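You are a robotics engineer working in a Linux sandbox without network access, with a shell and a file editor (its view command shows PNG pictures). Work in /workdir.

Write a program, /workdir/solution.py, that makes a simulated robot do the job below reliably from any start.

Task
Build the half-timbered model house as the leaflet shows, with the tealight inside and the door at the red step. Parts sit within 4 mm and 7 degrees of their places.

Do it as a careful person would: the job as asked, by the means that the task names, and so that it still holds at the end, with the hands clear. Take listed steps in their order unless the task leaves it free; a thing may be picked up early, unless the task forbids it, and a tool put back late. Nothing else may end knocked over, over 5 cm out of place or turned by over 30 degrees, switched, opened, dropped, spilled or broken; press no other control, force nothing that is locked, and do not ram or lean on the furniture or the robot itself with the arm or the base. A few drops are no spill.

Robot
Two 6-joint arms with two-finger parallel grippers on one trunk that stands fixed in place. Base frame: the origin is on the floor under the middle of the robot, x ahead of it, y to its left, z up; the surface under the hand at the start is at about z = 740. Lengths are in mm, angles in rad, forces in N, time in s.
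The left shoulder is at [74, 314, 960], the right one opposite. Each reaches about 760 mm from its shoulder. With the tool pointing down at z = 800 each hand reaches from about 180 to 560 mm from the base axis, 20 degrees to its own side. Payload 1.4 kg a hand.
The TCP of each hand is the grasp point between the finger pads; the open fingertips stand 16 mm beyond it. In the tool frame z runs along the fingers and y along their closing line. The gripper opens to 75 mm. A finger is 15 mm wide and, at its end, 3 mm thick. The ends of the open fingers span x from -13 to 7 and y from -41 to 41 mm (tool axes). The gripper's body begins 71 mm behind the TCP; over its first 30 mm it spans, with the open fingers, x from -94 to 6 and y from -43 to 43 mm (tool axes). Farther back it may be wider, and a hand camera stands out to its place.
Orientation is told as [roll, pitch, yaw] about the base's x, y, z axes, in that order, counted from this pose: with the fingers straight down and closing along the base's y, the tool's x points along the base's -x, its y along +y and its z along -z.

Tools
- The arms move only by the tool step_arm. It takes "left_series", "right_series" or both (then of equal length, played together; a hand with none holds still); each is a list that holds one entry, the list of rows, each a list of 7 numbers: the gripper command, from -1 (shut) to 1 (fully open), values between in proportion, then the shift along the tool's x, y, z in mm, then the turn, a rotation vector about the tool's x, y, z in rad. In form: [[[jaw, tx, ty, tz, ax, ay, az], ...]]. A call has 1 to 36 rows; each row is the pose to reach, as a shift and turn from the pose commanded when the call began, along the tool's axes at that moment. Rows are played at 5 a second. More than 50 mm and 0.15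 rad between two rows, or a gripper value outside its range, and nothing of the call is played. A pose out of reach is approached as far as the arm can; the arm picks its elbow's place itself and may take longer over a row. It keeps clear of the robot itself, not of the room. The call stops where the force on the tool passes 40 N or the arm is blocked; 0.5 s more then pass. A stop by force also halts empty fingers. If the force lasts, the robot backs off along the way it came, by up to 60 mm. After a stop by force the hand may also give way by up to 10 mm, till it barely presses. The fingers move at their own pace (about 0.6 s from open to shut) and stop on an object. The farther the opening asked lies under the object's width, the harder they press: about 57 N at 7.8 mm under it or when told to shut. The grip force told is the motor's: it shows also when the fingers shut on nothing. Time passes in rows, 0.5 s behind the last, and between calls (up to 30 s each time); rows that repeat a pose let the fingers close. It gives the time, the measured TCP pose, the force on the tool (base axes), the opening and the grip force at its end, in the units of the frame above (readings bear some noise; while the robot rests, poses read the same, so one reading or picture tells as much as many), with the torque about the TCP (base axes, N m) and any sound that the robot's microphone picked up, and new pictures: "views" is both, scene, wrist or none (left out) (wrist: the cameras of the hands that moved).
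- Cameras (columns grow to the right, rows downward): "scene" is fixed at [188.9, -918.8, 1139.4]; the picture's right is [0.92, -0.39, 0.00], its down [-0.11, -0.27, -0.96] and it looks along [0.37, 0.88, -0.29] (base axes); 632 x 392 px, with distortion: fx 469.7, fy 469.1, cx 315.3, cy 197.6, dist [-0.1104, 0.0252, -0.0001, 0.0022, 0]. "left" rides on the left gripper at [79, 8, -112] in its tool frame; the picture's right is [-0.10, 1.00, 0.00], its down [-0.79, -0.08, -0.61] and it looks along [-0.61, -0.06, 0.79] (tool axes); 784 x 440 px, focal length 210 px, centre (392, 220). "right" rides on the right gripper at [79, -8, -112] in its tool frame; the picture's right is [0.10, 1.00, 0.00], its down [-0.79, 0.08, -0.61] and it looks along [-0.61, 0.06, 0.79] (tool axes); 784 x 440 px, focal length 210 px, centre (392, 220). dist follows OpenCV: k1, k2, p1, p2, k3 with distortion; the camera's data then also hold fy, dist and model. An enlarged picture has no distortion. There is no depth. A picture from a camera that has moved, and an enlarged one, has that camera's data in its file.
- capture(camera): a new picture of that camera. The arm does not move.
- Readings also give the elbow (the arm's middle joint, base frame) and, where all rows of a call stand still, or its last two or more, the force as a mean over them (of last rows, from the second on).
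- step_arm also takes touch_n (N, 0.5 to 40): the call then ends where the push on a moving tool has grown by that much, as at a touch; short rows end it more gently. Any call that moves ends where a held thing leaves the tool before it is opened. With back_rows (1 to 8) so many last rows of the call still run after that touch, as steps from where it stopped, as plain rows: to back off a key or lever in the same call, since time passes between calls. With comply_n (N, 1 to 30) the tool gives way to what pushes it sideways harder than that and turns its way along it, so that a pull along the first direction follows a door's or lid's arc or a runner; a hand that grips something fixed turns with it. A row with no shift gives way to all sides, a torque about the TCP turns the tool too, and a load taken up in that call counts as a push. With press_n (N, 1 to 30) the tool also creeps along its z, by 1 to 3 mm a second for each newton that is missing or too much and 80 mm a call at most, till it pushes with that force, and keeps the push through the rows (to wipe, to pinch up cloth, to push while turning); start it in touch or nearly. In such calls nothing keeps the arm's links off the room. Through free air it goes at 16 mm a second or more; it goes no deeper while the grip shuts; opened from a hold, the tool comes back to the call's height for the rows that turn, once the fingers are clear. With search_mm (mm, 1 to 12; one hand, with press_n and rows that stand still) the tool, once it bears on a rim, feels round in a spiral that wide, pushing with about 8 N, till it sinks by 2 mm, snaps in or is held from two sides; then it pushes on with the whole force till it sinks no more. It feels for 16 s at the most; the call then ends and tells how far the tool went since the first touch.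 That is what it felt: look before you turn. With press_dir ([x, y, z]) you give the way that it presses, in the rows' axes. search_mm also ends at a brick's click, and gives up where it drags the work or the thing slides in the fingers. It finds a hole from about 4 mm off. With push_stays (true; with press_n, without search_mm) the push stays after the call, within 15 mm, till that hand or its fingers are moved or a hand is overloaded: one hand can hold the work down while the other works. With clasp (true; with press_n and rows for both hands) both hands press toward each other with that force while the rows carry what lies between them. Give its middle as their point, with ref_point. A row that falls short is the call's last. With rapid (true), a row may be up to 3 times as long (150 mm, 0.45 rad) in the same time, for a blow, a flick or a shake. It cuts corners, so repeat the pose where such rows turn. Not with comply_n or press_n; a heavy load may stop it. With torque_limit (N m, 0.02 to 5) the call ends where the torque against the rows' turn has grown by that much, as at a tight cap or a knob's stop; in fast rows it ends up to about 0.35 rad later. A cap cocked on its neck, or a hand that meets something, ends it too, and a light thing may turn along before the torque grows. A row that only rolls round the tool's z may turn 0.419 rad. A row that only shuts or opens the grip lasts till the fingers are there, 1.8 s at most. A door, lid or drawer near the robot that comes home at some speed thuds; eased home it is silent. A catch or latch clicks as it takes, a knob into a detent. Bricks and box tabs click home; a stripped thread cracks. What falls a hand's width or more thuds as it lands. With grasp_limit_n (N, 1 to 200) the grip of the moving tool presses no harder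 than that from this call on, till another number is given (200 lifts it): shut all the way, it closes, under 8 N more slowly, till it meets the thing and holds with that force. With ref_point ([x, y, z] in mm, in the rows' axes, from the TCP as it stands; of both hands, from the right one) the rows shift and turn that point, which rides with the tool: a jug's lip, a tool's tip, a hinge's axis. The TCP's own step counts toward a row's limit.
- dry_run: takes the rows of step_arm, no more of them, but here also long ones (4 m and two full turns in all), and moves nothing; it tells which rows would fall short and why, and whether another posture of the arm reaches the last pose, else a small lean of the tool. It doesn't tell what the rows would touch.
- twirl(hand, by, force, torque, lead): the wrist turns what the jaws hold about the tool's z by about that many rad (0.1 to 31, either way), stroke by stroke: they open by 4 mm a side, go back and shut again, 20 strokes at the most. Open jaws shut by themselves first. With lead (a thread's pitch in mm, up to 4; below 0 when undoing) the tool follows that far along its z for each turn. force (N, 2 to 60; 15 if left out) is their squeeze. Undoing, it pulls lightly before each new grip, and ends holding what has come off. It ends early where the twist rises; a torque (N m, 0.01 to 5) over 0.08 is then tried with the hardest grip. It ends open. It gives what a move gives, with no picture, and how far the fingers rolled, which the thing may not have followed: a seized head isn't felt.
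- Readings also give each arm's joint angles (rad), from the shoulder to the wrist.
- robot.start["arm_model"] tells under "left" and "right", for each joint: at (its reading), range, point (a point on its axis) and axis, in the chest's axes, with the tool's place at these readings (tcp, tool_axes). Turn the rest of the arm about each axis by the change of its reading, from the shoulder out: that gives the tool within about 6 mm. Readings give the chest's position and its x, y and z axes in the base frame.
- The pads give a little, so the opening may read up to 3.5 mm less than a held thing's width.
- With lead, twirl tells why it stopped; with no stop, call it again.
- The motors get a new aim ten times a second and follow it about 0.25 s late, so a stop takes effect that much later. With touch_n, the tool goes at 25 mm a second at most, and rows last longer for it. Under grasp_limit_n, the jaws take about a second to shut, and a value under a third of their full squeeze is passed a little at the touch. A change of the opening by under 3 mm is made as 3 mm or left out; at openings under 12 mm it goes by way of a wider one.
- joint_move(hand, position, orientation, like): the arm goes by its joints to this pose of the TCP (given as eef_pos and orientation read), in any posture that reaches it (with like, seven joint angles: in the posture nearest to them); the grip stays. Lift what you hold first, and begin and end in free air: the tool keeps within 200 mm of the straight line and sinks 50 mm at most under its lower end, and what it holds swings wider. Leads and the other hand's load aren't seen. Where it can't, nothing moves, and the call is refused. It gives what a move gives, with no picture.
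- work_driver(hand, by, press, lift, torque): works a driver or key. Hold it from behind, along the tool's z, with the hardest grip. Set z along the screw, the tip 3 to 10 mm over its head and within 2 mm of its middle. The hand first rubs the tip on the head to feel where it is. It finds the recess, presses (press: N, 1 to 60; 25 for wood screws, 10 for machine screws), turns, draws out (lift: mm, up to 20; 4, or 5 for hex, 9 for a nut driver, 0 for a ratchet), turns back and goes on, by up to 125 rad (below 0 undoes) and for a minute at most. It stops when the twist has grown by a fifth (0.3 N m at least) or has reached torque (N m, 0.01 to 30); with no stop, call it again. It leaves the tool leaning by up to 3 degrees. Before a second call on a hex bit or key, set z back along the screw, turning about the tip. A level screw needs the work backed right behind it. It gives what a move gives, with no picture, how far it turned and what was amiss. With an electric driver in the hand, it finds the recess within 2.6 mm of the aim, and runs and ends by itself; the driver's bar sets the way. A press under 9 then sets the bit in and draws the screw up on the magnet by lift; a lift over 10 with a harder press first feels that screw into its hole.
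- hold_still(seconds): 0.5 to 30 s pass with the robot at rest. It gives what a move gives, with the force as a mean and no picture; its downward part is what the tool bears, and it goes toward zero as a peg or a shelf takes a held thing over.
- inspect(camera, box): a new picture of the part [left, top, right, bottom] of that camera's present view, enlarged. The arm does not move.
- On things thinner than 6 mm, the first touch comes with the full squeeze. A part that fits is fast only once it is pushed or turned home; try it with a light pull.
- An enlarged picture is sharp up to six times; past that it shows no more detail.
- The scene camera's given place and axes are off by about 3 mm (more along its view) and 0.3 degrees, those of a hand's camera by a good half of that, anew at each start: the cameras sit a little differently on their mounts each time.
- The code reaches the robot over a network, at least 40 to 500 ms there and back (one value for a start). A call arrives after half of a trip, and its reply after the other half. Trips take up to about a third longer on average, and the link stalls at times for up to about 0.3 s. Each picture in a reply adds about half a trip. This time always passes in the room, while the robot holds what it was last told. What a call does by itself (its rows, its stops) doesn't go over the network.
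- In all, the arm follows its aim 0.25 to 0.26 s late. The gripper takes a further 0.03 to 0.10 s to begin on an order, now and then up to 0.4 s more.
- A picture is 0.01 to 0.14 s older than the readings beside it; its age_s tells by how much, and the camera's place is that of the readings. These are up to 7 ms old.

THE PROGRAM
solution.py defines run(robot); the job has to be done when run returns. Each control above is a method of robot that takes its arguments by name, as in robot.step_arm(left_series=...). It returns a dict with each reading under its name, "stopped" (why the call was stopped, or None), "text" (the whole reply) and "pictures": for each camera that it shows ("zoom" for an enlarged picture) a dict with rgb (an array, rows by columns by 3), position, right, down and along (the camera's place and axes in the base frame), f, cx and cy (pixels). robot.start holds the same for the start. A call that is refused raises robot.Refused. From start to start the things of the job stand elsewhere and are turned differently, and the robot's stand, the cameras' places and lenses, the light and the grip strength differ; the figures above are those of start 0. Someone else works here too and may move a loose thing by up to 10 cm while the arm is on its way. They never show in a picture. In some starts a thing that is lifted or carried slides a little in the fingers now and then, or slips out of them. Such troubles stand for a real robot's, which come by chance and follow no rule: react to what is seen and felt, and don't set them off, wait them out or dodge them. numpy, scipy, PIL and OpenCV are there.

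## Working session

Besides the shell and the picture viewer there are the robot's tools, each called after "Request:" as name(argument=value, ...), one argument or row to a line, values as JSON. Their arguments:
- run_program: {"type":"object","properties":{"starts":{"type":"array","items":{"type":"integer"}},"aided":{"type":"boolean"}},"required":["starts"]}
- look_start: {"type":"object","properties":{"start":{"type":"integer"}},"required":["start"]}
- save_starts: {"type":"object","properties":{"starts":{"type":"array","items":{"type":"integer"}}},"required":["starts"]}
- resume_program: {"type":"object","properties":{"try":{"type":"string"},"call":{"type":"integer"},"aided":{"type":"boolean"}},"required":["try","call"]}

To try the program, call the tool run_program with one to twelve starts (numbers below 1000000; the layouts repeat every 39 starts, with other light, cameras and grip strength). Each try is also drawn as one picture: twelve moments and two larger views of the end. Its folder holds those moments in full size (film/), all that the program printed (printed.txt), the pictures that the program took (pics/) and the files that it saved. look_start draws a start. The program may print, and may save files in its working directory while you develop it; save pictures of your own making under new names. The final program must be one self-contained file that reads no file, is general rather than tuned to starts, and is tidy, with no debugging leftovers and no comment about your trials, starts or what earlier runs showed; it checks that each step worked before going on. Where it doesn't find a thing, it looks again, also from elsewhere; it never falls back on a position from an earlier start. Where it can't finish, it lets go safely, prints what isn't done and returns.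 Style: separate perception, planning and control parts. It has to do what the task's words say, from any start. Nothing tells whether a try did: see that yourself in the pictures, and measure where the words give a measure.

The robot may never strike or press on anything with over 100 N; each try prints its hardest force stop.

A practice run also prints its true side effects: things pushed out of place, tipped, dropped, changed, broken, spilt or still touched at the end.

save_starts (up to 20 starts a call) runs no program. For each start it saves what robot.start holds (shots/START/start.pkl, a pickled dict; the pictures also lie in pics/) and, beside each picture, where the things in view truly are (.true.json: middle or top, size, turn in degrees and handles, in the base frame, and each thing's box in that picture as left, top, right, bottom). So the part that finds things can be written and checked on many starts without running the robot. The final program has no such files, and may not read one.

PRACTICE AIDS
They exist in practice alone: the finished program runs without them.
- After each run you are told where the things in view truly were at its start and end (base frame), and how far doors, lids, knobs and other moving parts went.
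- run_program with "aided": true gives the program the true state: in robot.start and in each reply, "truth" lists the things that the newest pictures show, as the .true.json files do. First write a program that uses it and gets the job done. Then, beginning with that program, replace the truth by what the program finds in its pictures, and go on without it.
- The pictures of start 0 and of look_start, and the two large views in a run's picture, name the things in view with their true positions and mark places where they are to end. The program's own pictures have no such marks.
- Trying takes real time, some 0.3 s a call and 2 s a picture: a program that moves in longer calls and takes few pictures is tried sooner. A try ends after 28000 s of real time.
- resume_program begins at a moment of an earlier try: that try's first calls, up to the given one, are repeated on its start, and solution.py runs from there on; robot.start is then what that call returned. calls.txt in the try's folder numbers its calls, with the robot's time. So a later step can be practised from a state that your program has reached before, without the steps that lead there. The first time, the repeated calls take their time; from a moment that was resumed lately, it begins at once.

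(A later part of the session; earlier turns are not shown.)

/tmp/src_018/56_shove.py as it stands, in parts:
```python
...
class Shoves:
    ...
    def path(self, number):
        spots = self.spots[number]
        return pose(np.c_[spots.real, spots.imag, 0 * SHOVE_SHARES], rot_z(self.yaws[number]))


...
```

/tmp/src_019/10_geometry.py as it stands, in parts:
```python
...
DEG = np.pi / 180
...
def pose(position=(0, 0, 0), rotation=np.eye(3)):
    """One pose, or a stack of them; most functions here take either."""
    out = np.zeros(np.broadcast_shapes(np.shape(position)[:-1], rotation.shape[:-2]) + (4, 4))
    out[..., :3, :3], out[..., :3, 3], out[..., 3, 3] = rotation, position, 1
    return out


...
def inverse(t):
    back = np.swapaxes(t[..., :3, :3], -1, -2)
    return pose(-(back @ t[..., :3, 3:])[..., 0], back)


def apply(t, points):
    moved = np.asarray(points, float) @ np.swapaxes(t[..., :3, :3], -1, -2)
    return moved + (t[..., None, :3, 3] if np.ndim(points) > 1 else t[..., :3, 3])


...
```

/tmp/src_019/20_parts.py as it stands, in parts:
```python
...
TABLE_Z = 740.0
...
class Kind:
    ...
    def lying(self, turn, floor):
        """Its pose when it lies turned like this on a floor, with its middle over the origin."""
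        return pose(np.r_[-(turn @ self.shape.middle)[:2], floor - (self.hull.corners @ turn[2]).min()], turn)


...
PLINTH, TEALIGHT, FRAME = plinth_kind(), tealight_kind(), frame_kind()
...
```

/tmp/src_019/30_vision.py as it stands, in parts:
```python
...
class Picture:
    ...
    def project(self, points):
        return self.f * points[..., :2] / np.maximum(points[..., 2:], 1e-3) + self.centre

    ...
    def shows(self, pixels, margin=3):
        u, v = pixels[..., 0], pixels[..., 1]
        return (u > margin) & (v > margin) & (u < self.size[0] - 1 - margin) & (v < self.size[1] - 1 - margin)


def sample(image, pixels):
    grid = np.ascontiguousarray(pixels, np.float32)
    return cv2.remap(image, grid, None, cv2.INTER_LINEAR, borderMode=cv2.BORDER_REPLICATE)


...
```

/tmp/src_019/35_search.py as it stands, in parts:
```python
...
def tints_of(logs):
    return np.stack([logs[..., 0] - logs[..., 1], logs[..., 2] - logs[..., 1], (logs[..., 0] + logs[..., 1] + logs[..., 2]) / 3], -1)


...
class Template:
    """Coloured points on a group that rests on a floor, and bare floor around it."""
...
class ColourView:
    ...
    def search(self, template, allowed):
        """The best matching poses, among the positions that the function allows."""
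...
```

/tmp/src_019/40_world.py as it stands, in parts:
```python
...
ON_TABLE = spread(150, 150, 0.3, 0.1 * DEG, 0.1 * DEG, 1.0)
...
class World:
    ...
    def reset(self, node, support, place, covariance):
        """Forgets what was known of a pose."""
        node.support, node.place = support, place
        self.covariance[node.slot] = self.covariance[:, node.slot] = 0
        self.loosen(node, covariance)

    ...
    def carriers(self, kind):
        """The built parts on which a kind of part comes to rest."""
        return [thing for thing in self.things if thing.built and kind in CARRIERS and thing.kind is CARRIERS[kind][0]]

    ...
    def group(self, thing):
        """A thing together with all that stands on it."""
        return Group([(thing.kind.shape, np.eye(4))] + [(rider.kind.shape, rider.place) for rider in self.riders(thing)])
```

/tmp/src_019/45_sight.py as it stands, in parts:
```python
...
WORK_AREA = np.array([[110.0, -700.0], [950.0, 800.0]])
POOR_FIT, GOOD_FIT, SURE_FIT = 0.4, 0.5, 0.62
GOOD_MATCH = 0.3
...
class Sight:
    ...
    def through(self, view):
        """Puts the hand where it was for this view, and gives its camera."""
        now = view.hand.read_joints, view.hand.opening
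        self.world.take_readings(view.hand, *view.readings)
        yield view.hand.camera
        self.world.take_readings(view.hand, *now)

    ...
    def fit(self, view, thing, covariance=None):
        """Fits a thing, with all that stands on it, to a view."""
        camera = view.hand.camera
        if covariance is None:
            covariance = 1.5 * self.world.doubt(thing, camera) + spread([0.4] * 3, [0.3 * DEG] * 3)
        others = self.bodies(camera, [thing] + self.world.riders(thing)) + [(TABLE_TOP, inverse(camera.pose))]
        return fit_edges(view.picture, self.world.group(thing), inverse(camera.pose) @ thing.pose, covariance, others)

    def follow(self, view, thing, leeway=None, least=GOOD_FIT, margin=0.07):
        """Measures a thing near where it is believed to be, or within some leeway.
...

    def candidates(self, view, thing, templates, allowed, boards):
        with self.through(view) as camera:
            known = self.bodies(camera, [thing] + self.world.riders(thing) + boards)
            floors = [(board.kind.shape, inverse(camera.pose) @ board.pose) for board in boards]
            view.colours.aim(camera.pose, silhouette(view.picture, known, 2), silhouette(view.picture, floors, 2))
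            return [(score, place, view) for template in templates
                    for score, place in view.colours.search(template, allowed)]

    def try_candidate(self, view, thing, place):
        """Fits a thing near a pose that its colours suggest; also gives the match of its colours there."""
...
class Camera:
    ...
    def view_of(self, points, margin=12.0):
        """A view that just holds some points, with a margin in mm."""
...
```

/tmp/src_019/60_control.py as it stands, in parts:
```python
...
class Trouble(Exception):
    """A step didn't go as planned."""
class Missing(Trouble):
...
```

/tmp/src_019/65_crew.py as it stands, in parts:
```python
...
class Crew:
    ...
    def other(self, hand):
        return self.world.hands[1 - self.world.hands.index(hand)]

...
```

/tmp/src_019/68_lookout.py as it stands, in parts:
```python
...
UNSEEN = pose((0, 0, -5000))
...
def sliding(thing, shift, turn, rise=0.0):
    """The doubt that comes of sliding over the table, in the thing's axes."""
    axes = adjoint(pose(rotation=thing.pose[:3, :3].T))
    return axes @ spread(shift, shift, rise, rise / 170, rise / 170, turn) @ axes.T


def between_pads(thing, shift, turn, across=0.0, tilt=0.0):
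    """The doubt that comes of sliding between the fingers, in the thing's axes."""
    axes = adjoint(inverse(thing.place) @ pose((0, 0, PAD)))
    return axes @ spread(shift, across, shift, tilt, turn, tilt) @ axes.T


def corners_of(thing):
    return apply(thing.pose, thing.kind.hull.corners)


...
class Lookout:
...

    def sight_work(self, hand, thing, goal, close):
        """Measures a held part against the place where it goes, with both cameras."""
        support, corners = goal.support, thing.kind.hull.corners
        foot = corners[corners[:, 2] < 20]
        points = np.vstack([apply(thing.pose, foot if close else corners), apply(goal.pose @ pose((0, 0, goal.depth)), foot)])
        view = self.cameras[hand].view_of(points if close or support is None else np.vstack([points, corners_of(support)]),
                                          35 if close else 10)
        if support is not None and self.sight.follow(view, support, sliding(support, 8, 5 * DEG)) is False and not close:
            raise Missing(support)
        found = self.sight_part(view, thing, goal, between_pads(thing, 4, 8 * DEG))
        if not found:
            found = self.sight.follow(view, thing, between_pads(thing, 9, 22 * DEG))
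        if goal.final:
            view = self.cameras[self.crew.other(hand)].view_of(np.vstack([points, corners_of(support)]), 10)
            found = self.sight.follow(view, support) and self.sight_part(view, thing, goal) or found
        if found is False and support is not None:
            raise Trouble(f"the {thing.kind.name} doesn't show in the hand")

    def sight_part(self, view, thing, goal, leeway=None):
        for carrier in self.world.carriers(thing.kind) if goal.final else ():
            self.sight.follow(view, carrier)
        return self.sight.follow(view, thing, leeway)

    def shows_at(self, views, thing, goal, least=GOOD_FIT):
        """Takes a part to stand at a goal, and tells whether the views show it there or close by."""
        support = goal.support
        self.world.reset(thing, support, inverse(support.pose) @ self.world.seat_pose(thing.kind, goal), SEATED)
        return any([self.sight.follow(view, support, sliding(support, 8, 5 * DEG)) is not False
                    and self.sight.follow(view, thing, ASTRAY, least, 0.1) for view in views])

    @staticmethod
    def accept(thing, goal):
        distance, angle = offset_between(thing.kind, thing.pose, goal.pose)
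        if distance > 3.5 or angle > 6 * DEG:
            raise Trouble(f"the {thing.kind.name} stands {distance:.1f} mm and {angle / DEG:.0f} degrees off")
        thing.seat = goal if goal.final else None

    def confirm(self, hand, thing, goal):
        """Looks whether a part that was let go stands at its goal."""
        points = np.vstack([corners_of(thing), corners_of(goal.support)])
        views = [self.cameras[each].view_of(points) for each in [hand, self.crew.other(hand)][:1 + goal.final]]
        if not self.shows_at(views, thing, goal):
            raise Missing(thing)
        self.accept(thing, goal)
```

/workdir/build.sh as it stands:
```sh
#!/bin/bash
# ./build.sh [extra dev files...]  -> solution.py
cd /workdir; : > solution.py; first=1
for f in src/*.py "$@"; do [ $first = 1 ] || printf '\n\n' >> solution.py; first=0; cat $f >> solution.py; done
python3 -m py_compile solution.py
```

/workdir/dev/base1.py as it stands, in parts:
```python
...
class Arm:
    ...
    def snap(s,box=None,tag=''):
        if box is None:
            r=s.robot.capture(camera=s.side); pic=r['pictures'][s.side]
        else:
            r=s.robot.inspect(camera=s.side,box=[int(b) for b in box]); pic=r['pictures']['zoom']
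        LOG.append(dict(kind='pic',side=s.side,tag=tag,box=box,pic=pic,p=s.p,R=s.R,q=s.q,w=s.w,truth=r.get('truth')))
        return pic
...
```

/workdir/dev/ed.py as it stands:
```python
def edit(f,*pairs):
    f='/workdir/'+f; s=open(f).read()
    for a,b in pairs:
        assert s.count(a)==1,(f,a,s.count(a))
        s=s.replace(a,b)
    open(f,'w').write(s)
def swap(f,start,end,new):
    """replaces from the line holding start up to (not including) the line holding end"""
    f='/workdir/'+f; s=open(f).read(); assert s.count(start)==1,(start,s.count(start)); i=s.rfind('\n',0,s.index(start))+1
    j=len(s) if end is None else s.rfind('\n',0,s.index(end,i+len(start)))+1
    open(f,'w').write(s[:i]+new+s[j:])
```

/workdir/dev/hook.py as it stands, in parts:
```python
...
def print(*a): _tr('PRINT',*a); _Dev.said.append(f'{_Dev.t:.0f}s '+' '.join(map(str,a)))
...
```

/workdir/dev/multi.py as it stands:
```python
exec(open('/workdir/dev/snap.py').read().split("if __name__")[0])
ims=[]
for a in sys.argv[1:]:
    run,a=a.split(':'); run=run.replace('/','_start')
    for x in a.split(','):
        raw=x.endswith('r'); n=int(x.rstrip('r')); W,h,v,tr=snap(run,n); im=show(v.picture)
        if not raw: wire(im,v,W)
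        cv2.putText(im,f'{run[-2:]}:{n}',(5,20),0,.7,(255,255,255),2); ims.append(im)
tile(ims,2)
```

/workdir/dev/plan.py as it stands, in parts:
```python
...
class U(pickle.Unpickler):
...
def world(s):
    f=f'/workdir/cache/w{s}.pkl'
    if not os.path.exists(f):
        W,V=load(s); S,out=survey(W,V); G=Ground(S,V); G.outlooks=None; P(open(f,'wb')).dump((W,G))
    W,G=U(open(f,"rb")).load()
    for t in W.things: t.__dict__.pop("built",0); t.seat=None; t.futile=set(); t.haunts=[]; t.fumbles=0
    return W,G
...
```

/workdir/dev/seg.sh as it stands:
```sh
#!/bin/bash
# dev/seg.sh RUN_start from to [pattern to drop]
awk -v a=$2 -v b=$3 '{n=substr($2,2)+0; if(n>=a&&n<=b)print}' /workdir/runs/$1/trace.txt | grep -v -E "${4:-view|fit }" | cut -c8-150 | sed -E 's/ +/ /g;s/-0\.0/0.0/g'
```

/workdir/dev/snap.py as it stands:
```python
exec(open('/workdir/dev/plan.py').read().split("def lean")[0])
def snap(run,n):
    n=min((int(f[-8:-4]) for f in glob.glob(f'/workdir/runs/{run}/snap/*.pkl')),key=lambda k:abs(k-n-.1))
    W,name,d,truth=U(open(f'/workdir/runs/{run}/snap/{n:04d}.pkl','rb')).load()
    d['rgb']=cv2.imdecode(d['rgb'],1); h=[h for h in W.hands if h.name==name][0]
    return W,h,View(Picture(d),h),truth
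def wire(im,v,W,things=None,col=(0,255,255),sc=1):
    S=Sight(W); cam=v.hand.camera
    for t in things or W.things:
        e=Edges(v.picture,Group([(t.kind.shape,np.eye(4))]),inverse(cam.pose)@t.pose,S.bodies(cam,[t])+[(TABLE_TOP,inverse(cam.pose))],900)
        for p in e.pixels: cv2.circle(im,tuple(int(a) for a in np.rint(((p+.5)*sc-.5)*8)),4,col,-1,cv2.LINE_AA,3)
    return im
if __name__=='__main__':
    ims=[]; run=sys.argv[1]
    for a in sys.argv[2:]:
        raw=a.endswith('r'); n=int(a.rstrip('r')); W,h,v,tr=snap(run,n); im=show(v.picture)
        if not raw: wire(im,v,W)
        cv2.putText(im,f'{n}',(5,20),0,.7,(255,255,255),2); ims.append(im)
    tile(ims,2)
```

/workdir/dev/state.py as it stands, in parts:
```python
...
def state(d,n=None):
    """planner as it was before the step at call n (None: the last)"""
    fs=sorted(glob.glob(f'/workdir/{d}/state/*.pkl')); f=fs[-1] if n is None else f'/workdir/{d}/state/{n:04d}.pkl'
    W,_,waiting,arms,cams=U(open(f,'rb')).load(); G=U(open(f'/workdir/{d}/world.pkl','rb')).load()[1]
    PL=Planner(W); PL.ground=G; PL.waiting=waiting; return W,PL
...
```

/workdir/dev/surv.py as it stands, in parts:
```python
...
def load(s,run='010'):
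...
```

```bash
cd /workdir && python3 dev/multi.py 019/65:335,337,338,363 2>&1 | tail -n 2; dev/seg.sh 019_start65 334 338 "view"
```

```text
c334 fit plinth q0.73 n495 [-0.2 0.3 -0.4][0.0 0.1 -0.1] 
c334 fit plinth q0.73 n493 [-0.1 0.3 -0.3][0.0 0.1 -0.1] wide
c334 fit plaster panel q0.62 n438 [0.0 -0.2 -0.2][-0.1 0.4 -0.2] 
c334 fit plaster panel q0.62 n445 [0.2 -0.2 -0.7][-0.1 0.6 -0.2] wide
c335 fit plinth q0.83 n523 [-0.1 -0.3 -0.1][0.0 0.0 0.0] 
c335 fit plaster panel q0.90 n635 [0.3 -0.4 -0.2][0.1 -0.4 0.0] 
c335 work [0.2 -0.2 98.1][0.0 0.0 0.1] seat [0.0 0.0] sd [0.21 0.18 0.21 0.08 0.12 0.11]
c336 press 13 to 87.2 f0 [-0.2 0.1 87.4][-0.2 -0.1 0.1] aim [0.0 0.0] [0.0 0.0] w 5.0
c337 fit plinth q0.73 n487 [-0.5 -0.2 -0.2][-0.1 0.1 0.0] 
c337 fit plinth q0.74 n487 [-0.5 -0.2 -0.2][0.0 0.1 0.0] wide
c337 fit plaster panel q0.62 n407 [2.5 -1.1 0.5][-0.7 -0.6 -0.7] 
c337 fit plaster panel q0.53 n413 [4.0 -0.5 1.9][-0.7 -2.1 0.4] wide
c338 fit plinth q0.81 n513 [-0.2 -0.2 -0.2][0.0 0.0 0.0] 
c338 fit plaster panel q0.29 n628 [-1.1 0.1 0.7][-0.1 -0.1 0.2] 
c338 work [0.4 -0.3 87.6][-0.3 -0.1 -0.1] seat [0.0 0.0] sd [0.54 0.17 0.44 0.09 0.33 0.11]
```

View /workdir/v/m.png

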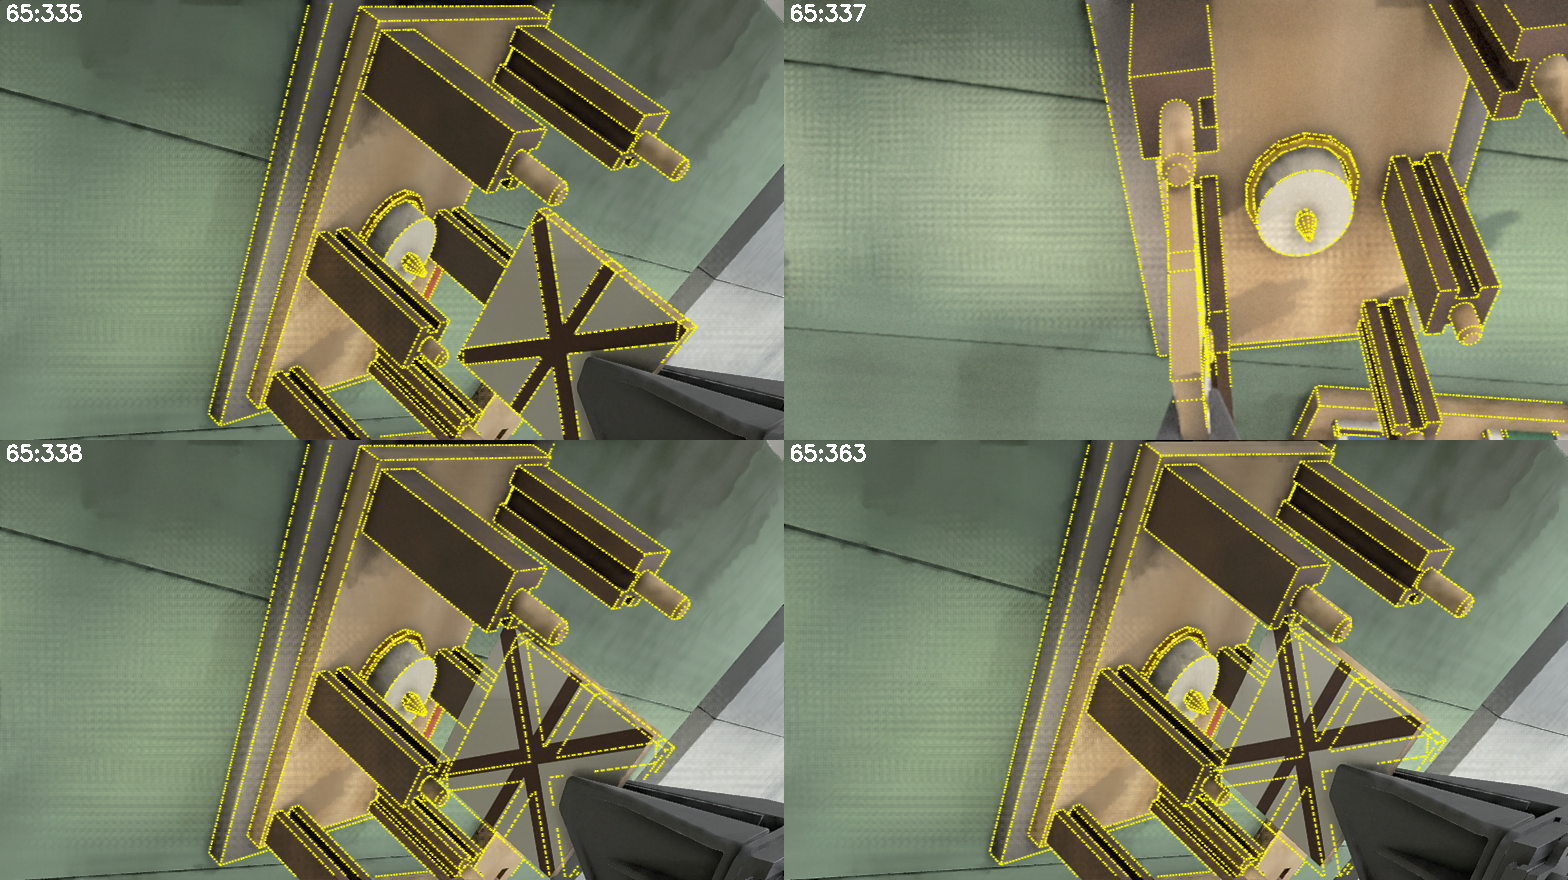

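```bash
cd /workdir && cat > /tmp/t3.py <<'E'
import os; os.environ['OPENBLAS_NUM_THREADS']='1'
exec(open('/workdir/dev/state.py').read())
import re,pickle
out=[]
for run in sys.argv[2:]:
    ns=[int(re.search(r' c(\d+)',l).group(1)) for l in open(f'runs/{run}/trace.txt') if 'DONE' in l]
    for n in ns:
        if not(os.path.exists(f'runs/{run}/snap/{n:04d}.pkl') and os.path.exists(f'runs/{run}/snap/{n-1:04d}.pkl')): continue
        res={}
        for m in (n-1,n):
            W,h,v,tr=snap(run,m); S=Sight(W); P=W.things[0]
            if not S.follow(v,P,sliding(P,8,5*DEG)): continue
            for i,t in enumerate(W.things):
                if t.built:
                    with S.through(v): f=S.fit(v,t)
                    res.setdefault((i,t.kind.name),[]).append((round(f.quality,2),f.count))
        out.append((run,n,res))
pickle.dump(out,open(sys.argv[1],'wb'))
E
python3 /tmp/t3.py /tmp/r1.pkl 019_start{65,43,70,80,81} & python3 /tmp/t3.py /tmp/r2.pkl 019_start{84,85,52,74,59}; wait; cat > /tmp/t4.py <<'E'
import pickle,numpy as np,collections
R=pickle.load(open('/tmp/r1.pkl','rb'))+pickle.load(open('/tmp/r2.pkl','rb'))
by=collections.defaultdict(list)
for run,n,res in R:
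    for (i,name),l in res.items():
        l=[x for x in l if x[1]>=90]
        if l:
            q=max(x[0] for x in l); by[name].append(q)
            if q<.42: print(run[-2:],n,i,name,l)
for k,v in by.items(): print(k,len(v),np.percentile(v,[0,2,10,50]).round(2))
E
python3 /tmp/t4.py
```

```text
65 941 11 corner post [(0.21, 274), (0.09, 325)]
65 974 11 corner post [(0.07, 309)]
65 1041 11 corner post [(0.25, 163), (0.24, 395)]
65 1138 11 corner post [(0.15, 366), (0.23, 340)]
65 1173 11 corner post [(0.24, 307)]
65 1198 11 corner post [(0.34, 151), (0.34, 155)]
65 1296 11 corner post [(0.24, 173)]
43 611 14 wall post [(0.4, 104)]
81 562 14 wall post [(0.35, 98)]
85 552 11 corner post [(0.29, 109)]
52 454 12 corner post [(0.37, 100)]
52 454 14 wall post [(0.21, 139)]
tealight 121 [0.55 0.62 0.71 0.81]
corner post 544 [0.07 0.46 0.62 0.81]
wall post 179 [0.21 0.47 0.64 0.78]
plaster panel 165 [0.44 0.8  0.88 0.93]
brick panel 107 [0.57 0.64 0.67 0.75]
window panel 50 [0.59 0.64 0.74 0.93]
door panel 39 [0.68 0.81 0.91 0.97]
timber frame 56 [0.56 0.58 0.62 0.76]
gable 73 [0.48 0.58 0.71 0.8 ]
ridge beam 28 [0.55 0.58 0.64 0.74]
roof half 27 [0.71 0.71 0.73 0.81]
```

```bash
cd /workdir && python3 - <<'E'
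exec(open('dev/ed.py').read())
swap('src/68_lookout.py',"    def sight_work(self","    def shows_at(self",'''    def sight_work(self, hand, thing, goal, close):
        """Measures a held part against the place where it goes, with both cameras."""
        support, corners = goal.support, thing.kind.hull.corners
        foot = corners[corners[:, 2] < 20]
        points = np.vstack([apply(thing.pose, foot if close else corners), apply(goal.pose @ pose((0, 0, goal.depth)), foot)])
        views = [self.cameras[hand].view_of(points if close or support is None else np.vstack([points, corners_of(support)]),
                                            35 if close else 10)]
        if support is not None and self.sight.follow(views[0], support, sliding(support, 8, 5 * DEG)) is False and not close:
            raise Missing(support)
        found = self.sight_part(views[0], thing, goal)
        if goal.final:
            view = self.cameras[self.crew.other(hand)].view_of(np.vstack([points, corners_of(support)]), 10)
            if self.sight.follow(view, support):
                views.append(view)
                found = self.sight_part(view, thing, goal) or found
        if found is False and support is not None:
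            raise Trouble(f"the {thing.kind.name} doesn't show in the hand")
        if goal.final and not close:
            self.review(views)

    def sight_part(self, view, thing, goal):
        """Measures a held part, which may have slid in the fingers, and the parts that it is to rest on."""
        for carrier in self.world.carriers(thing.kind) if goal.final else ():
            self.sight.follow(view, carrier)
        return (self.sight.follow(view, thing, between_pads(thing, 4, 8 * DEG))
                or self.sight.follow(view, thing, between_pads(thing, 9, 22 * DEG)))

    def review(self, views):
        """Looks whether the parts that were built in are still there."""
        for thing in self.world.things:
            if thing.built and self.sight.is_gone(views, thing):
                thing.haunts = [thing.seat]
                raise Missing(thing)

''')
edit('src/68_lookout.py',("""            raise Missing(thing)
        self.accept(thing, goal)""","""            raise Missing(thing)
        self.accept(thing, goal)
        if goal.final:
            self.review(views)"""))
edit('src/45_sight.py',("""    def candidates(self""",'''    def is_gone(self, views, thing):
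        """Whether much of a thing should show in the views, and doesn't."""
        fits = []
        for view in views:
            with self.through(view):
                fits.append(self.fit(view, thing))
            if fits[-1].count >= 90 and fits[-1].quality > NO_FIT:
                return False
        return max(fit.count for fit in fits) >= 150

    def candidates(self'''),("POOR_FIT, GOOD_FIT, SURE_FIT = 0.4, 0.5, 0.62","NO_FIT, POOR_FIT, GOOD_FIT, SURE_FIT = 0.33, 0.4, 0.5, 0.62"))
E
grep -E "SHOVE|TAKE|SET|PRINT|SEARCH|FOUND|STOPPED|SOUND|SURVEY" runs/019_start71/trace.txt | cut -c1-330 | uniq -f2 | head -n 60
```

```text
  68.5 c29  SURVEY plinth(576,-98,740 y-88) panel (513,151,740 y-84) post r(492,371,740 y-5) timber(383,-71,740 y96) roof h(736,246,745 y-171) roof h(680,-307,745 y-179) gable(722,-488,740 y-167) gable(423,-398,740 y156) ridge (682,-108,746 y-88) chimne(522,-266,740 y145) tealig(0,0,-5000 y0)
  68.5 c29  TAKE timber frame right (383,-71,740 y96) cost 0.1 lean 0 slack 0 grip [0.0 0.0 11.5] cpu 26
  96.3 c37  SET timber frame (387,-566,740 y-4) cost 0.1 lean 0 REST
 111.7 c44  SHOVE plinth right (577,-98,740 y-88) -> (495,-115,740 y-93) lean 30
 149.2 c60  SHOVED (510,-112,740 y-95) off [15 2] -3
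 149.2 c60  SHOVE plinth right (510,-112,740 y-95) -> (442,-102,740 y-79) lean 20
 185.7 c77  SEARCH plinth (441,-101,740 y-78)
 185.7 c79  FOUND plinth (497,-109,740 y-91) up [-0.0 -0.0 1.0]
 185.7 c79  SHOVED (497,-109,740 y-91) off [55 -7] -12
 185.7 c79  SHOVE plinth right (497,-109,740 y-91) -> (422,-85,740 y-101) lean 10
 216.1 c90  STOPPED stopped in row 4 (right hand): the arm was blocked (hand on something outside); the commanded pose is now the measured one
 220.2 c94  SHOVED (466,-102,740 y-95) off [44 -18] 7
 220.2 c94  SHOVE plinth right (466,-102,740 y-95) -> (442,-98,740 y-85) lean 10
 257.1 c111 SHOVED (449,-98,740 y-89) off [8 -1] -4
 257.1 c111 SHOVE plinth right (449,-98,740 y-89) -> (366,-87,740 y-84) lean 0
 293.7 c128 SHOVED (383,-88,740 y-85) off [16 -1] -1
 293.7 c128 SHOVE plinth right (383,-88,740 y-85) -> (358,-93,740 y-95) lean 0
 326.7 c144 SHOVED (367,-92,740 y-90) off [9 1] 5
 326.7 c144 SHOVE plinth right (367,-92,740 y-90) -> (328,-99,740 y-93) lean 0
 360.6 c160 SHOVED (346,-97,740 y-93) off [18 2] -0
 360.6 c160 SHOVE plinth right (346,-97,740 y-93) -> (339,-60,740 y-88) lean 0
 393.7 c176 SHOVED (345,-66,740 y-88) off [7 -6] 1
 393.7 c176 SHOVE plinth right (345,-66,740 y-88) -> (345,-3,740 y-70) lean 0
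 425.9 c192 SEARCH plinth (346,10,740 y-66)
 425.9 c194 FOUND plinth (352,-44,740 y-80) up [-0.0 -0.0 1.0]
 425.9 c194 SHOVED (352,-44,740 y-80) off [6 -41] -10
 425.9 c194 SHOVE plinth right (352,-44,740 y-80) -> (326,34,740 y-87) lean 0
 461.7 c210 SHOVED (331,28,740 y-85) off [5 -6] 2
 461.7 c210 PRINT Setback: the tealight isn't where it was.
 461.7 c210 SEARCH tealight (0,0,-5000 y0)
 519.9 c229 FOUND tealight (0,0,-5000 y0) up [0.0 0.0 1.0]
 519.9 c229 PRINT Setback: the tealight isn't where it was.
 519.9 c229 SEARCH tealight (0,0,-5000 y0)
 573.3 c249 FOUND tealight (0,0,-5000 y0) up [0.0 0.0 1.0]
 573.3 c249 PRINT Setback: the tealight isn't where it was.
 573.3 c249 SEARCH tealight (0,0,-5000 y0)
 591.2 c255 FOUND tealight (760,-45,740 y-41) up [0.0 -0.0 1.0]
 591.2 c255 TAKE ridge beam right (679,-104,746 y-87) cost 3.9 lean 45 slack 0 grip [0.0 0.0 34.5] cpu 143
 623.7 c264 SET ridge beam (453,-135,746 y-89) cost 0.1 lean 45 REST
 636.6 c271 PRINT Setback: there is no way to build the tealight in.
 669.6 c272 PRINT Not built in: tealight, corner post, corner post, corner post, corner post, wall post, wall post, plaster panel, plaster panel, brick panel, brick panel, window panel, door panel, timber frame, gable, gable, ridge beam, roof half, roof half, chimney.
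```

View /workdir/runs/019_start71/film.png

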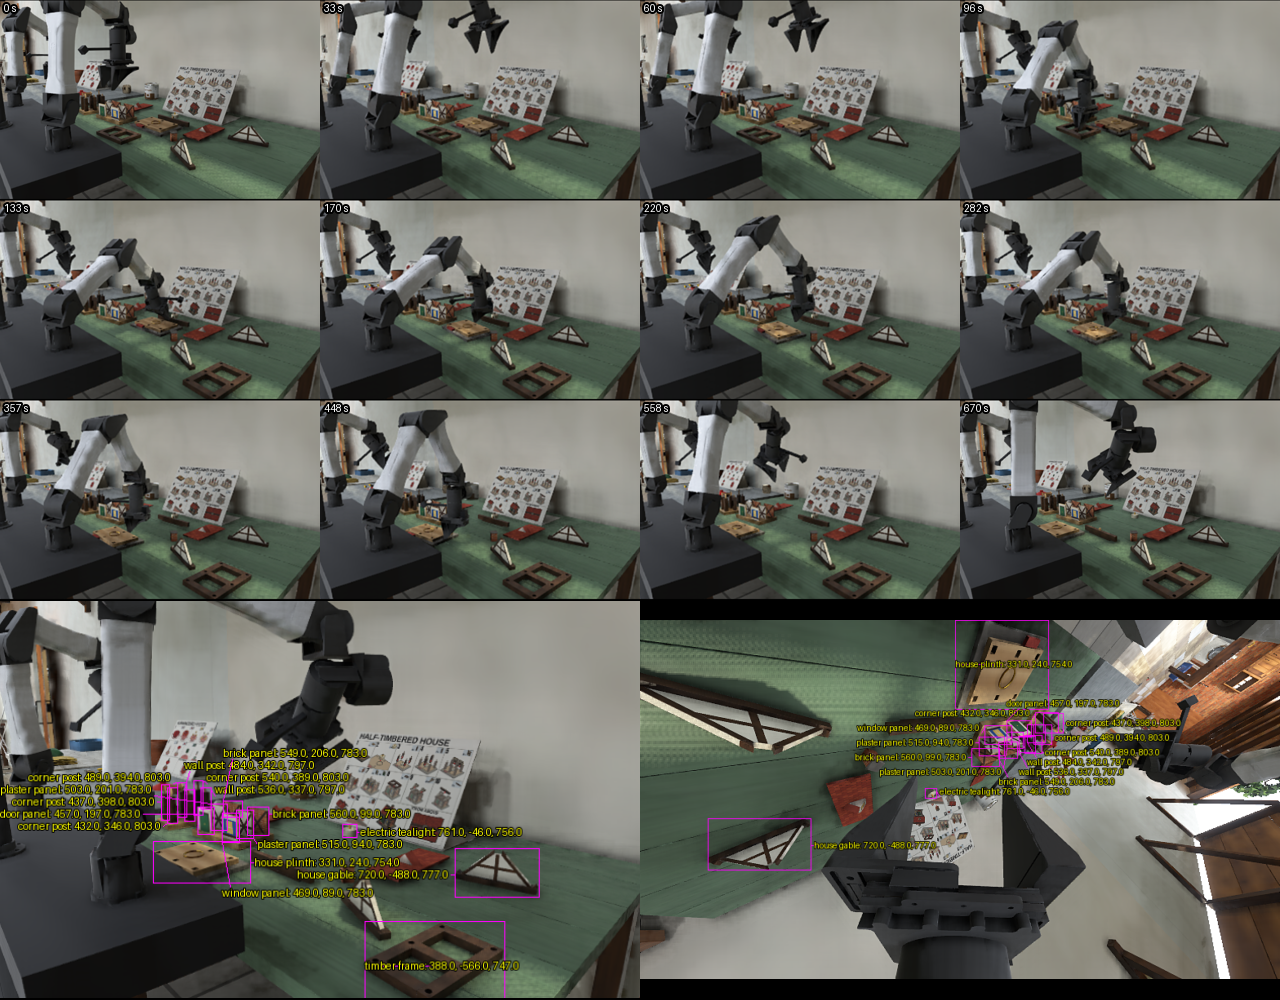

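```bash
cd /workdir && cat src/47_ground.py; ls runs/019_start71/snap | tr '\n' ' ' | cut -c1-200; cat dev/q.py; python3 dev/multi.py 019/71:8r,10r,17r,19r 2>&1 | tail -n 2
```

```text
# ======================================================================
# Perception: where the table is, and what stands on it apart from the kit
# ======================================================================

CELL = 5.0
MAP_LOW = np.array([-300.0, -1000.0])
MAP_SIZE = np.array([280, 400])
MAP_POINTS = MAP_LOW + CELL * (np.stack(np.indices(MAP_SIZE), -1) + 0.5)
FAR_SIDE = 680.0  # beyond this, what isn't seen to be clear counts as taken


def cells_of(points):
    return np.clip(((points[..., :2] - MAP_LOW) / CELL).astype(int), 0, MAP_SIZE - 1)


def look_up(field, points):
    cells = cells_of(points)
    return field[cells[..., 0], cells[..., 1]]


def disc(radius):
    return cv2.getStructuringElement(cv2.MORPH_ELLIPSE, (2 * round(radius / CELL) + 1,) * 2)


def distance_within(mask):
    """How far each cell of a mask lies from the nearest one outside it."""
    return CELL * cv2.distanceTransform(np.uint8(mask), cv2.DIST_L2, 5)


class Ground:
    """The table's outline, and the heights that foreign things on it may have."""

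    def __init__(self, sight, views):
        self.outlooks = [self.outlook(sight, view) for view in views]
        clear = self.seen_through(MAP_POINTS, TABLE_Z)
        _, patches, stats, _ = cv2.connectedComponentsWithStats(cv2.erode(np.uint8(clear), disc(15)))
        table = np.argwhere(np.isin(patches, 1 + np.flatnonzero(stats[1:, 4] > 0.2 * stats[1:, 4].max())))
        outline = cv2.fillConvexPoly(np.zeros(MAP_SIZE, np.uint8), cv2.convexHull(np.int32(table[:, ::-1])), 1)
        self.inland = distance_within(outline)

        foreign = ~clear & ((outline > 0) | (MAP_POINTS[..., 0] > FAR_SIDE))
        foreign = cv2.morphologyEx(np.uint8(foreign), cv2.MORPH_OPEN, disc(10)) > 0
        heights = np.minimum(30 + 2.5 * distance_within(foreign), 350)[foreign]
        for level in np.arange(15, 350, 15):
            heights[self.seen_through(MAP_POINTS[foreign], TABLE_Z + level) & (heights > level)] = level
        self.heights = np.full(MAP_SIZE, TABLE_Z, np.float32)
        self.heights[foreign] += heights

    @staticmethod
    def outlook(sight, view):
        """The pixels that show bare table or a known thing."""
        with sight.through(view) as camera:
            hands = sight.bodies(camera, sight.world.things)
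            known = silhouette(view.picture, sight.bodies(camera), 6)
            either = cv2.morphologyEx(np.uint8(view.colours.bare | known), cv2.MORPH_OPEN, np.ones((7, 7), np.uint8))
            return view.picture, inverse(camera.pose), (either > 0) & ~silhouette(view.picture, hands, 8)

    def seen_through(self, positions, height):
        free = np.zeros(positions.shape[:-1], bool)
        for picture, back, open_pixels in self.outlooks:
            pixels = picture.project(apply(back, np.insert(positions, 2, height, -1)))
            inside = picture.shows(pixels, 0)
            columns, rows = np.rint(pixels[inside]).astype(int).T
            free[inside] |= open_pixels[rows, columns]
        return free
0003.pkl 0006.pkl 0008.pkl 0010.pkl 0012.pkl 0014.pkl 0017.pkl 0019.pkl 0022.pkl 0024.pkl 0027.pkl 0029.pkl 0032.pkl 0034.pkl 0039.pkl 0047.pkl 0049.pkl 0060.pkl 0063.pkl 0065.pkl 0077.pkl 0078.pkl 00
exec(open("/workdir/dev/plan.py").read().split("def lean")[0])
def fail(s):
    W,G,wt,i,gp=U(open(f'/tmp/fail{s}.pkl','rb')).load(); PL=Planner(W); PL.ground=G; PL.waiting=dict(zip(W.hands,wt)); return W,PL,W.things[i],gp
def plot(PL,name='v/m.png',more=()):
    im=np.full((950,1300,3),255,np.uint8); px=lambda p:np.int32(np.c_[650-p[:,1],950-p[:,0]])
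    H=PL.ground.heights
    pts=np.stack(np.meshgrid(np.arange(0,950,4),np.arange(-650,650,4)),-1).reshape(-1,2).astype(float); h=look_up(H,pts); inl=look_up(PL.ground.inland,pts)
    for p,a,b in zip(px(pts),h,inl): cv2.rectangle(im,tuple(map(int,p-4)),tuple(map(int,p)),(150,150,255) if a>TABLE_Z+1 else (200,235,200) if b>0 else (255,255,255),-1)
    for t in PL.world.things:
        for so in t.kind.hull.solids: cv2.polylines(im,[cv2.convexHull(px(apply(t.pose,so.corners)))],True,(0,0,0))
    for sd in(-1,1): cv2.circle(im,tuple(map(int,px(arm_base(sd)[None])[0])),709,(255,0,0))
    cv2.imwrite('/workdir/'+name,im); return im
```

View /workdir/v/m.png

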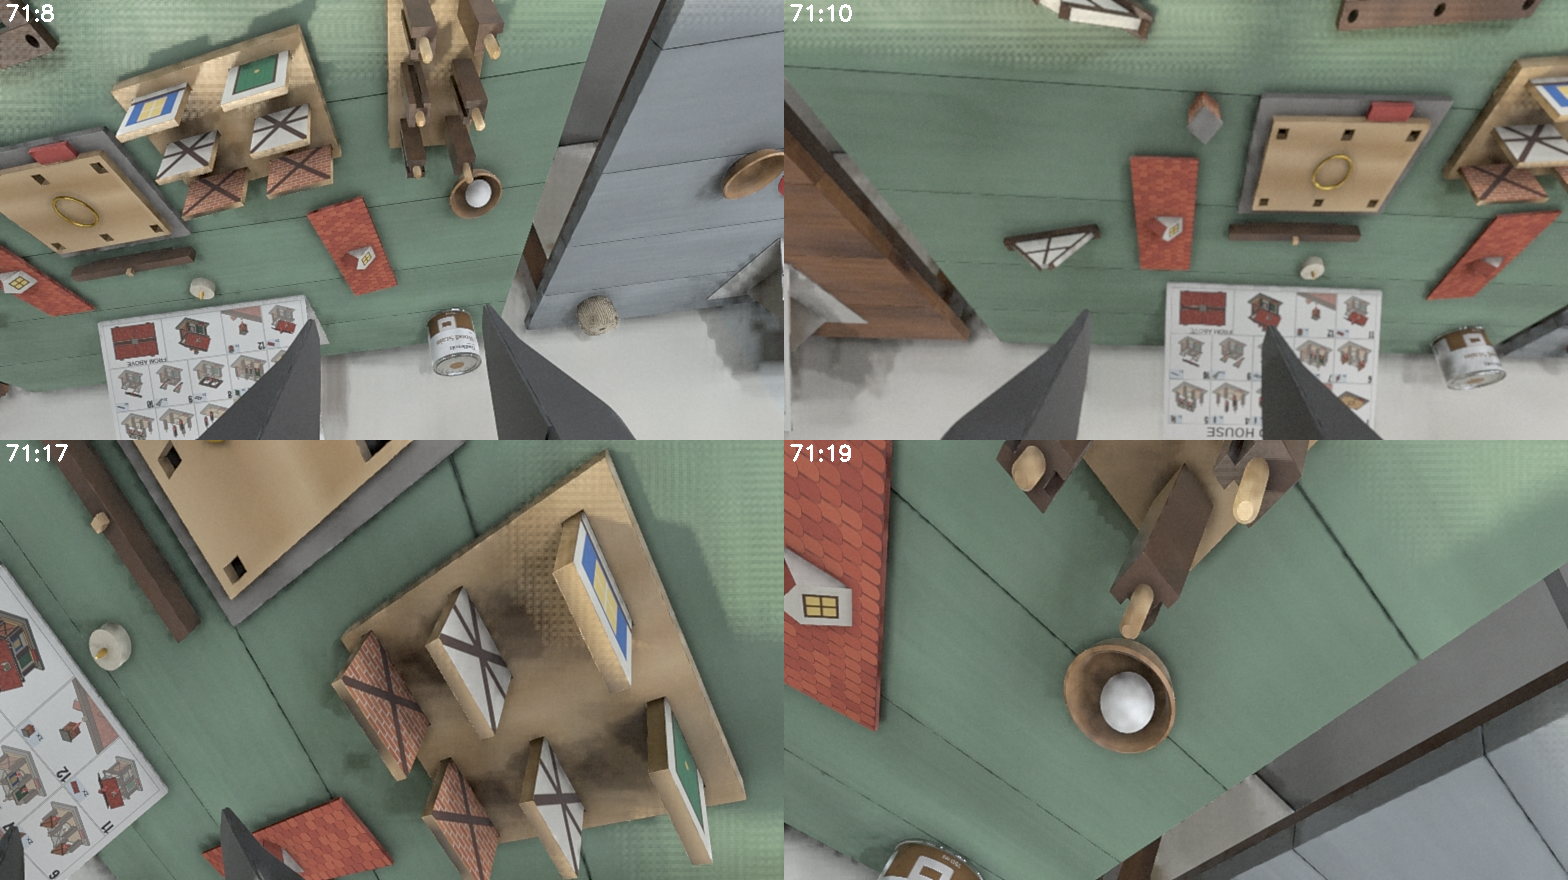

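```bash
cd /workdir && ./build.sh dev/hook.py; cat > /tmp/t5.py <<'E'
import os; os.environ['OPENBLAS_NUM_THREADS']='1'
exec(open('/workdir/dev/state.py').read())
def probe(run,n,kind,show=3):
    W,h,v,tr=snap(run,n); W2=U(open(f'/workdir/runs/{run}/world.pkl','rb')).load()[0]
    S=Sight(W); t=[t for t in W.things if t.kind is kind][0]; W.reset(t,None,UNSEEN,ON_TABLE)
    T=Template(W.group(t),kind.lying(np.eye(3),TABLE_Z),2*np.pi/len(kind.turns))
    c=sorted(S.candidates(v,t,[T],in_work_area,[]),key=lambda e:-e[0]); out=[]
    for s,p,_ in c[:show]:
        f=S.try_candidate(v,t,p); out.append(f'{s:.2f} {p[:2,3].round()} q{f.quality:.2f} n{f.count}')
    tt=[x for x in (tr or []) if 'tealight' in x['name']] if kind is TEALIGHT else []
    tint=''
    if tt:
        m=np.array(tt[0]['middle'],float); u=v.picture.project(apply(inverse(h.camera.pose),np.array([[m[0]+8,m[1]+8,758.],[m[0]-8,m[1]-8,758.],[m[0]-18,m[1],749.]])))
        if v.picture.shows(u,1).all(): tint=(tints_of(sample(v.picture.logs,u))-h.tint).round(2).tolist()
    print(run[-2:],n,h.name,*out,tint,sep=' | ')
if __name__=='__main__':
    for n in (8,10,17): probe('019_start71',n,TEALIGHT)
    for s in (43,65,70,80,81,84,85,86,52,59,74):
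        for n in (8,10): probe(f'019_start{s}',n,TEALIGHT,1)
E
python3 /tmp/t5.py
```

```text
Traceback (most recent call last):
  File "/tmp/t5.py", line 17, in <module>
    for n in (8,10,17): probe('019_start71',n,TEALIGHT)
                        ~~~~~^^^^^^^^^^^^^^^^^^^^^^^^^^
  File "/tmp/t5.py", line 13, in probe
    m=np.array(tt[0]['middle'],float); u=v.picture.project(apply(inverse(h.camera.pose),np.array([[m[0]+8,m[1]+8,758.],[m[0]-8,m[1]-8,758.],[m[0]-18,m[1],749.]])))
               ~~~~~^^^^^^^^^^
KeyError: 'middle'
```

```bash
cd /workdir && sed -i "s/m=np.array(tt\[0\]\['middle'\],float)/m=np.array([x for k,x in tt[0].items() if k.startswith('middle') or k.startswith('pos')][0],float)/" /tmp/t5.py && python3 /tmp/t5.py 2>&1 | tail -n 28
```

```text
Traceback (most recent call last):
  File "/tmp/t5.py", line 17, in <module>
    for n in (8,10,17): probe('019_start71',n,TEALIGHT)
                        ~~~~~^^^^^^^^^^^^^^^^^^^^^^^^^^
  File "/tmp/t5.py", line 13, in probe
    m=np.array([x for k,x in tt[0].items() if k.startswith('middle') or k.startswith('pos')][0],float); u=v.picture.project(apply(inverse(h.camera.pose),np.array([[m[0]+8,m[1]+8,758.],[m[0]-8,m[1]-8,758.],[m[0]-18,m[1],749.]])))
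               ~~~~~~~~~~~~~~~~~~~~~~~~~~~~~~~~~~~~~~~~~~~~~~~~~~~~~~~~~~~~~~~~~~~~~~~~~~~~~^^^
IndexError: list index out of range
```

```bash
cd /workdir && python3 - <<'E'
exec(open('/workdir/dev/state.py').read())
W,h,v,tr=snap('019_start71',8); print([x for x in tr if 'tealight' in x['name']])
E
```

```text
[{'name': 'electric tealight', 'centre': [761.0, -46.0, 756.0], 'size': [38.0, 38.0, 33.0], 'yaw': 86.0, 'tilt': 0, 'foot_top_z': [740.0, 773.0]}]
```

```bash
cd /workdir && sed -i "s/k.startswith('middle')/k.startswith('centre')/" /tmp/t5.py && python3 /tmp/t5.py 2>&1 | tail -n 28
```

```text
Traceback (most recent call last):
  File "/tmp/t5.py", line 17, in <module>
    for n in (8,10,17): probe('019_start71',n,TEALIGHT)
                        ~~~~~^^^^^^^^^^^^^^^^^^^^^^^^^^
  File "/tmp/t5.py", line 14, in probe
    if v.picture.shows(u,1).all(): tint=(tints_of(sample(v.picture.logs,u))-h.tint).round(2).tolist()
                                                  ~~~~~~^^^^^^^^^^^^^^^^^^
  File "/workdir/src/30_vision.py", line 34, in sample
    return cv2.remap(image, grid, None, cv2.INTER_LINEAR, borderMode=cv2.BORDER_REPLICATE)
           ~~~~~~~~~^^^^^^^^^^^^^^^^^^^^^^^^^^^^^^^^^^^^^^^^^^^^^^^^^^^^^^^^^^^^^^^^^^^^^^
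cv2.error: OpenCV(4.12.0) /io/opencv/modules/imgproc/src/imgwarp.cpp:1821: error: (-215:Assertion failed) ((map1.type() == CV_32FC2 || map1.type() == CV_16SC2) && map2.empty()) || (map1.type() == CV_32FC1 && map2.type() == CV_32FC1) in function 'remap'
```

```bash
cd /workdir && sed -i "s/sample(v.picture.logs,u))-h.tint)/sample(v.picture.logs,u[None])[0])-h.tint)/" /tmp/t5.py && python3 /tmp/t5.py 2>&1 | tail -n 28
```

```text
71 | 8 | left | 0.64 [843.  83.] q0.15 n23 | 0.62 [854.  82.] q0.00 n0 | 0.60 [851.  88.] q0.00 n0 | [[0.10000000149011612, 0.019999999552965164, -0.23999999463558197], [0.18000000715255737, 0.05999999865889549, 0.09000000357627869], [-0.009999999776482582, -0.0, -0.17000000178813934]]
71 | 10 | right | 0.62 [ 816. -154.] q0.17 n50 | 0.61 [ 812. -164.] q0.23 n50 | 0.60 [ 807. -151.] q0.00 n0 | [[0.029999999329447746, 0.03999999910593033, -0.27000001072883606], [0.20000000298023224, 0.07000000029802322, 0.46000000834465027], [0.27000001072883606, 0.009999999776482582, 0.5099999904632568]]
71 | 17 | left | 0.62 [825. -82.] q0.13 n70 | 0.61 [830. -68.] q0.15 n73 | 0.61 [835. -60.] q0.23 n67 | [[0.2199999988079071, 0.05999999865889549, 0.3700000047683716], [0.23000000417232513, 0.03999999910593033, 0.3400000035762787], [0.20000000298023224, 0.05000000074505806, 0.2199999988079071]]
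43 | 8 | left | 0.61 [802. 165.] q0.32 n48 | [[0.3799999952316284, -0.07000000029802322, 0.07999999821186066], [0.5299999713897705, -0.019999999552965164, -0.4300000071525574], [0.5600000023841858, -0.009999999776482582, -0.4300000071525574]]
43 | 10 | right | 0.53 [ 597. -696.] q0.19 n65 | [[-0.0, 0.019999999552965164, -0.019999999552965164], [0.30000001192092896, -0.15000000596046448, -0.6899999976158142], [0.550000011920929, 0.0, 0.12999999523162842]]
65 | 8 | left | 0.64 [755. 103.] q0.20 n43 | [[0.20000000298023224, 0.07000000029802322, 0.4000000059604645], [0.2199999988079071, 0.07000000029802322, 0.25999999046325684], [0.05999999865889549, -0.019999999552965164, -0.33000001311302185]]
65 | 10 | right | 0.56 [693. 172.] q0.89 n44 | [[-0.0, 0.019999999552965164, -0.07000000029802322], [-0.009999999776482582, 0.009999999776482582, -0.05999999865889549], [0.20000000298023224, -0.029999999329447746, -0.10999999940395355]]
70 | 8 | left | 0.63 [861. 135.] q0.00 n0 | [[0.12999999523162842, 0.05999999865889549, 0.10999999940395355], [0.03999999910593033, 0.029999999329447746, -0.3499999940395355], [-0.019999999552965164, 0.019999999552965164, -0.10999999940395355]]
70 | 10 | right | 0.58 [742.  44.] q0.87 n43 | [[0.20999999344348907, 0.07000000029802322, 0.7300000190734863], [0.20000000298023224, 0.07000000029802322, 0.5799999833106995], [0.07000000029802322, 0.029999999329447746, -0.17000000178813934]]
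80 | 8 | left | 0.71 [701. 204.] q0.91 n63 | [[0.0, 0.009999999776482582, -0.36000001430511475], [0.07000000029802322, -0.019999999552965164, -0.10000000149011612], [0.5400000214576721, -0.0, 0.20000000298023224]]
80 | 10 | right | 0.61 [680. 206.] q0.78 n64 | [[0.009999999776482582, 0.009999999776482582, -0.23999999463558197], [-0.009999999776482582, 0.009999999776482582, -0.019999999552965164], [-0.019999999552965164, 0.019999999552965164, 0.029999999329447746]]
81 | 8 | left | 0.66 [693.  80.] q0.86 n61 | [[0.20000000298023224, 0.09000000357627869, 0.7300000190734863], [-0.019999999552965164, 0.019999999552965164, -0.0], [-0.019999999552965164, 0.009999999776482582, 0.019999999552965164]]
81 | 10 | right | 0.67 [680.  67.] q0.85 n62 | [[0.18000000715255737, 0.10000000149011612, 0.8600000143051147], [0.1899999976158142, 0.10999999940395355, 0.9599999785423279], [-0.019999999552965164, 0.029999999329447746, 0.25]]
84 | 8 | left | 0.68 [679.   6.] q0.85 n47 | [[0.1899999976158142, 0.09000000357627869, 0.7300000190734863], [0.1899999976158142, 0.09000000357627869, 0.7699999809265137], [0.1899999976158142, 0.07999999821186066, 0.4000000059604645]]
84 | 10 | right | 0.64 [711.  14.] q0.81 n62 | [[0.17000000178813934, 0.07000000029802322, 0.4300000071525574], [-0.0, 0.019999999552965164, -0.1599999964237213], [-0.03999999910593033, 0.019999999552965164, 0.10000000149011612]]
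85 | 8 | left | 0.69 [705. -52.] q0.88 n64 | [[0.09000000357627869, 0.03999999910593033, -0.15000000596046448], [0.019999999552965164, 0.03999999910593033, -0.3700000047683716], [0.019999999552965164, 0.05000000074505806, -0.3400000035762787]]
85 | 10 | right | 0.64 [704.  -4.] q0.80 n63 | [[0.18000000715255737, 0.07999999821186066, 0.019999999552965164], [-0.009999999776482582, 0.029999999329447746, -0.20999999344348907], [0.4000000059604645, 0.05999999865889549, -0.23000000417232513]]
86 | 8 | left | 0.61 [667.  -6.] q0.81 n65 | [[0.1899999976158142, 0.09000000357627869, 0.6499999761581421], [-0.009999999776482582, 0.009999999776482582, -0.20000000298023224], [0.0, 0.019999999552965164, -0.3799999952316284]]
86 | 10 | right | 0.63 [653.  14.] q0.83 n65 | [[0.20000000298023224, 0.07999999821186066, 0.550000011920929], [0.20000000298023224, 0.05000000074505806, -0.44999998807907104], [0.009999999776482582, 0.009999999776482582, -0.4099999964237213]]
52 | 8 | left | 0.62 [594. 119.] q0.86 n75 | [[0.10000000149011612, 0.0, -0.2199999988079071], [0.20000000298023224, 0.07000000029802322, 0.6000000238418579], [0.1599999964237213, 0.05999999865889549, -0.10999999940395355]]
52 | 10 | right | 0.61 [586. 129.] q0.85 n66 | [[0.14000000059604645, 0.05000000074505806, 0.4399999976158142], [0.2199999988079071, 0.03999999910593033, 0.5199999809265137], [0.18000000715255737, 0.07000000029802322, 0.5099999904632568]]
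59 | 8 | left | 0.65 [928. 163.] q0.00 n0 | [[0.20999999344348907, 0.07000000029802322, 0.23999999463558197], [0.009999999776482582, 0.0, -0.30000001192092896], [-0.019999999552965164, 0.0, -0.05000000074505806]]
59 | 10 | right | 0.58 [668. -56.] q0.79 n65 | [[0.20999999344348907, 0.07000000029802322, 0.6800000071525574], [0.11999999731779099, 0.03999999910593033, -0.1599999964237213], [-0.009999999776482582, 0.0, -0.05999999865889549]]
74 | 8 | left | 0.68 [635. 197.] q0.90 n55 | [[-0.019999999552965164, 0.019999999552965164, -0.019999999552965164], [0.20000000298023224, 0.09000000357627869, 0.6399999856948853], [0.20000000298023224, 0.09000000357627869, 0.699999988079071]]
74 | 10 | right | 0.65 [643. 175.] q0.85 n53 | [[0.009999999776482582, 0.05000000074505806, -0.2800000011920929], [0.1899999976158142, 0.10000000149011612, 0.7799999713897705], [-0.0, 0.029999999329447746, 0.009999999776482582]]
```

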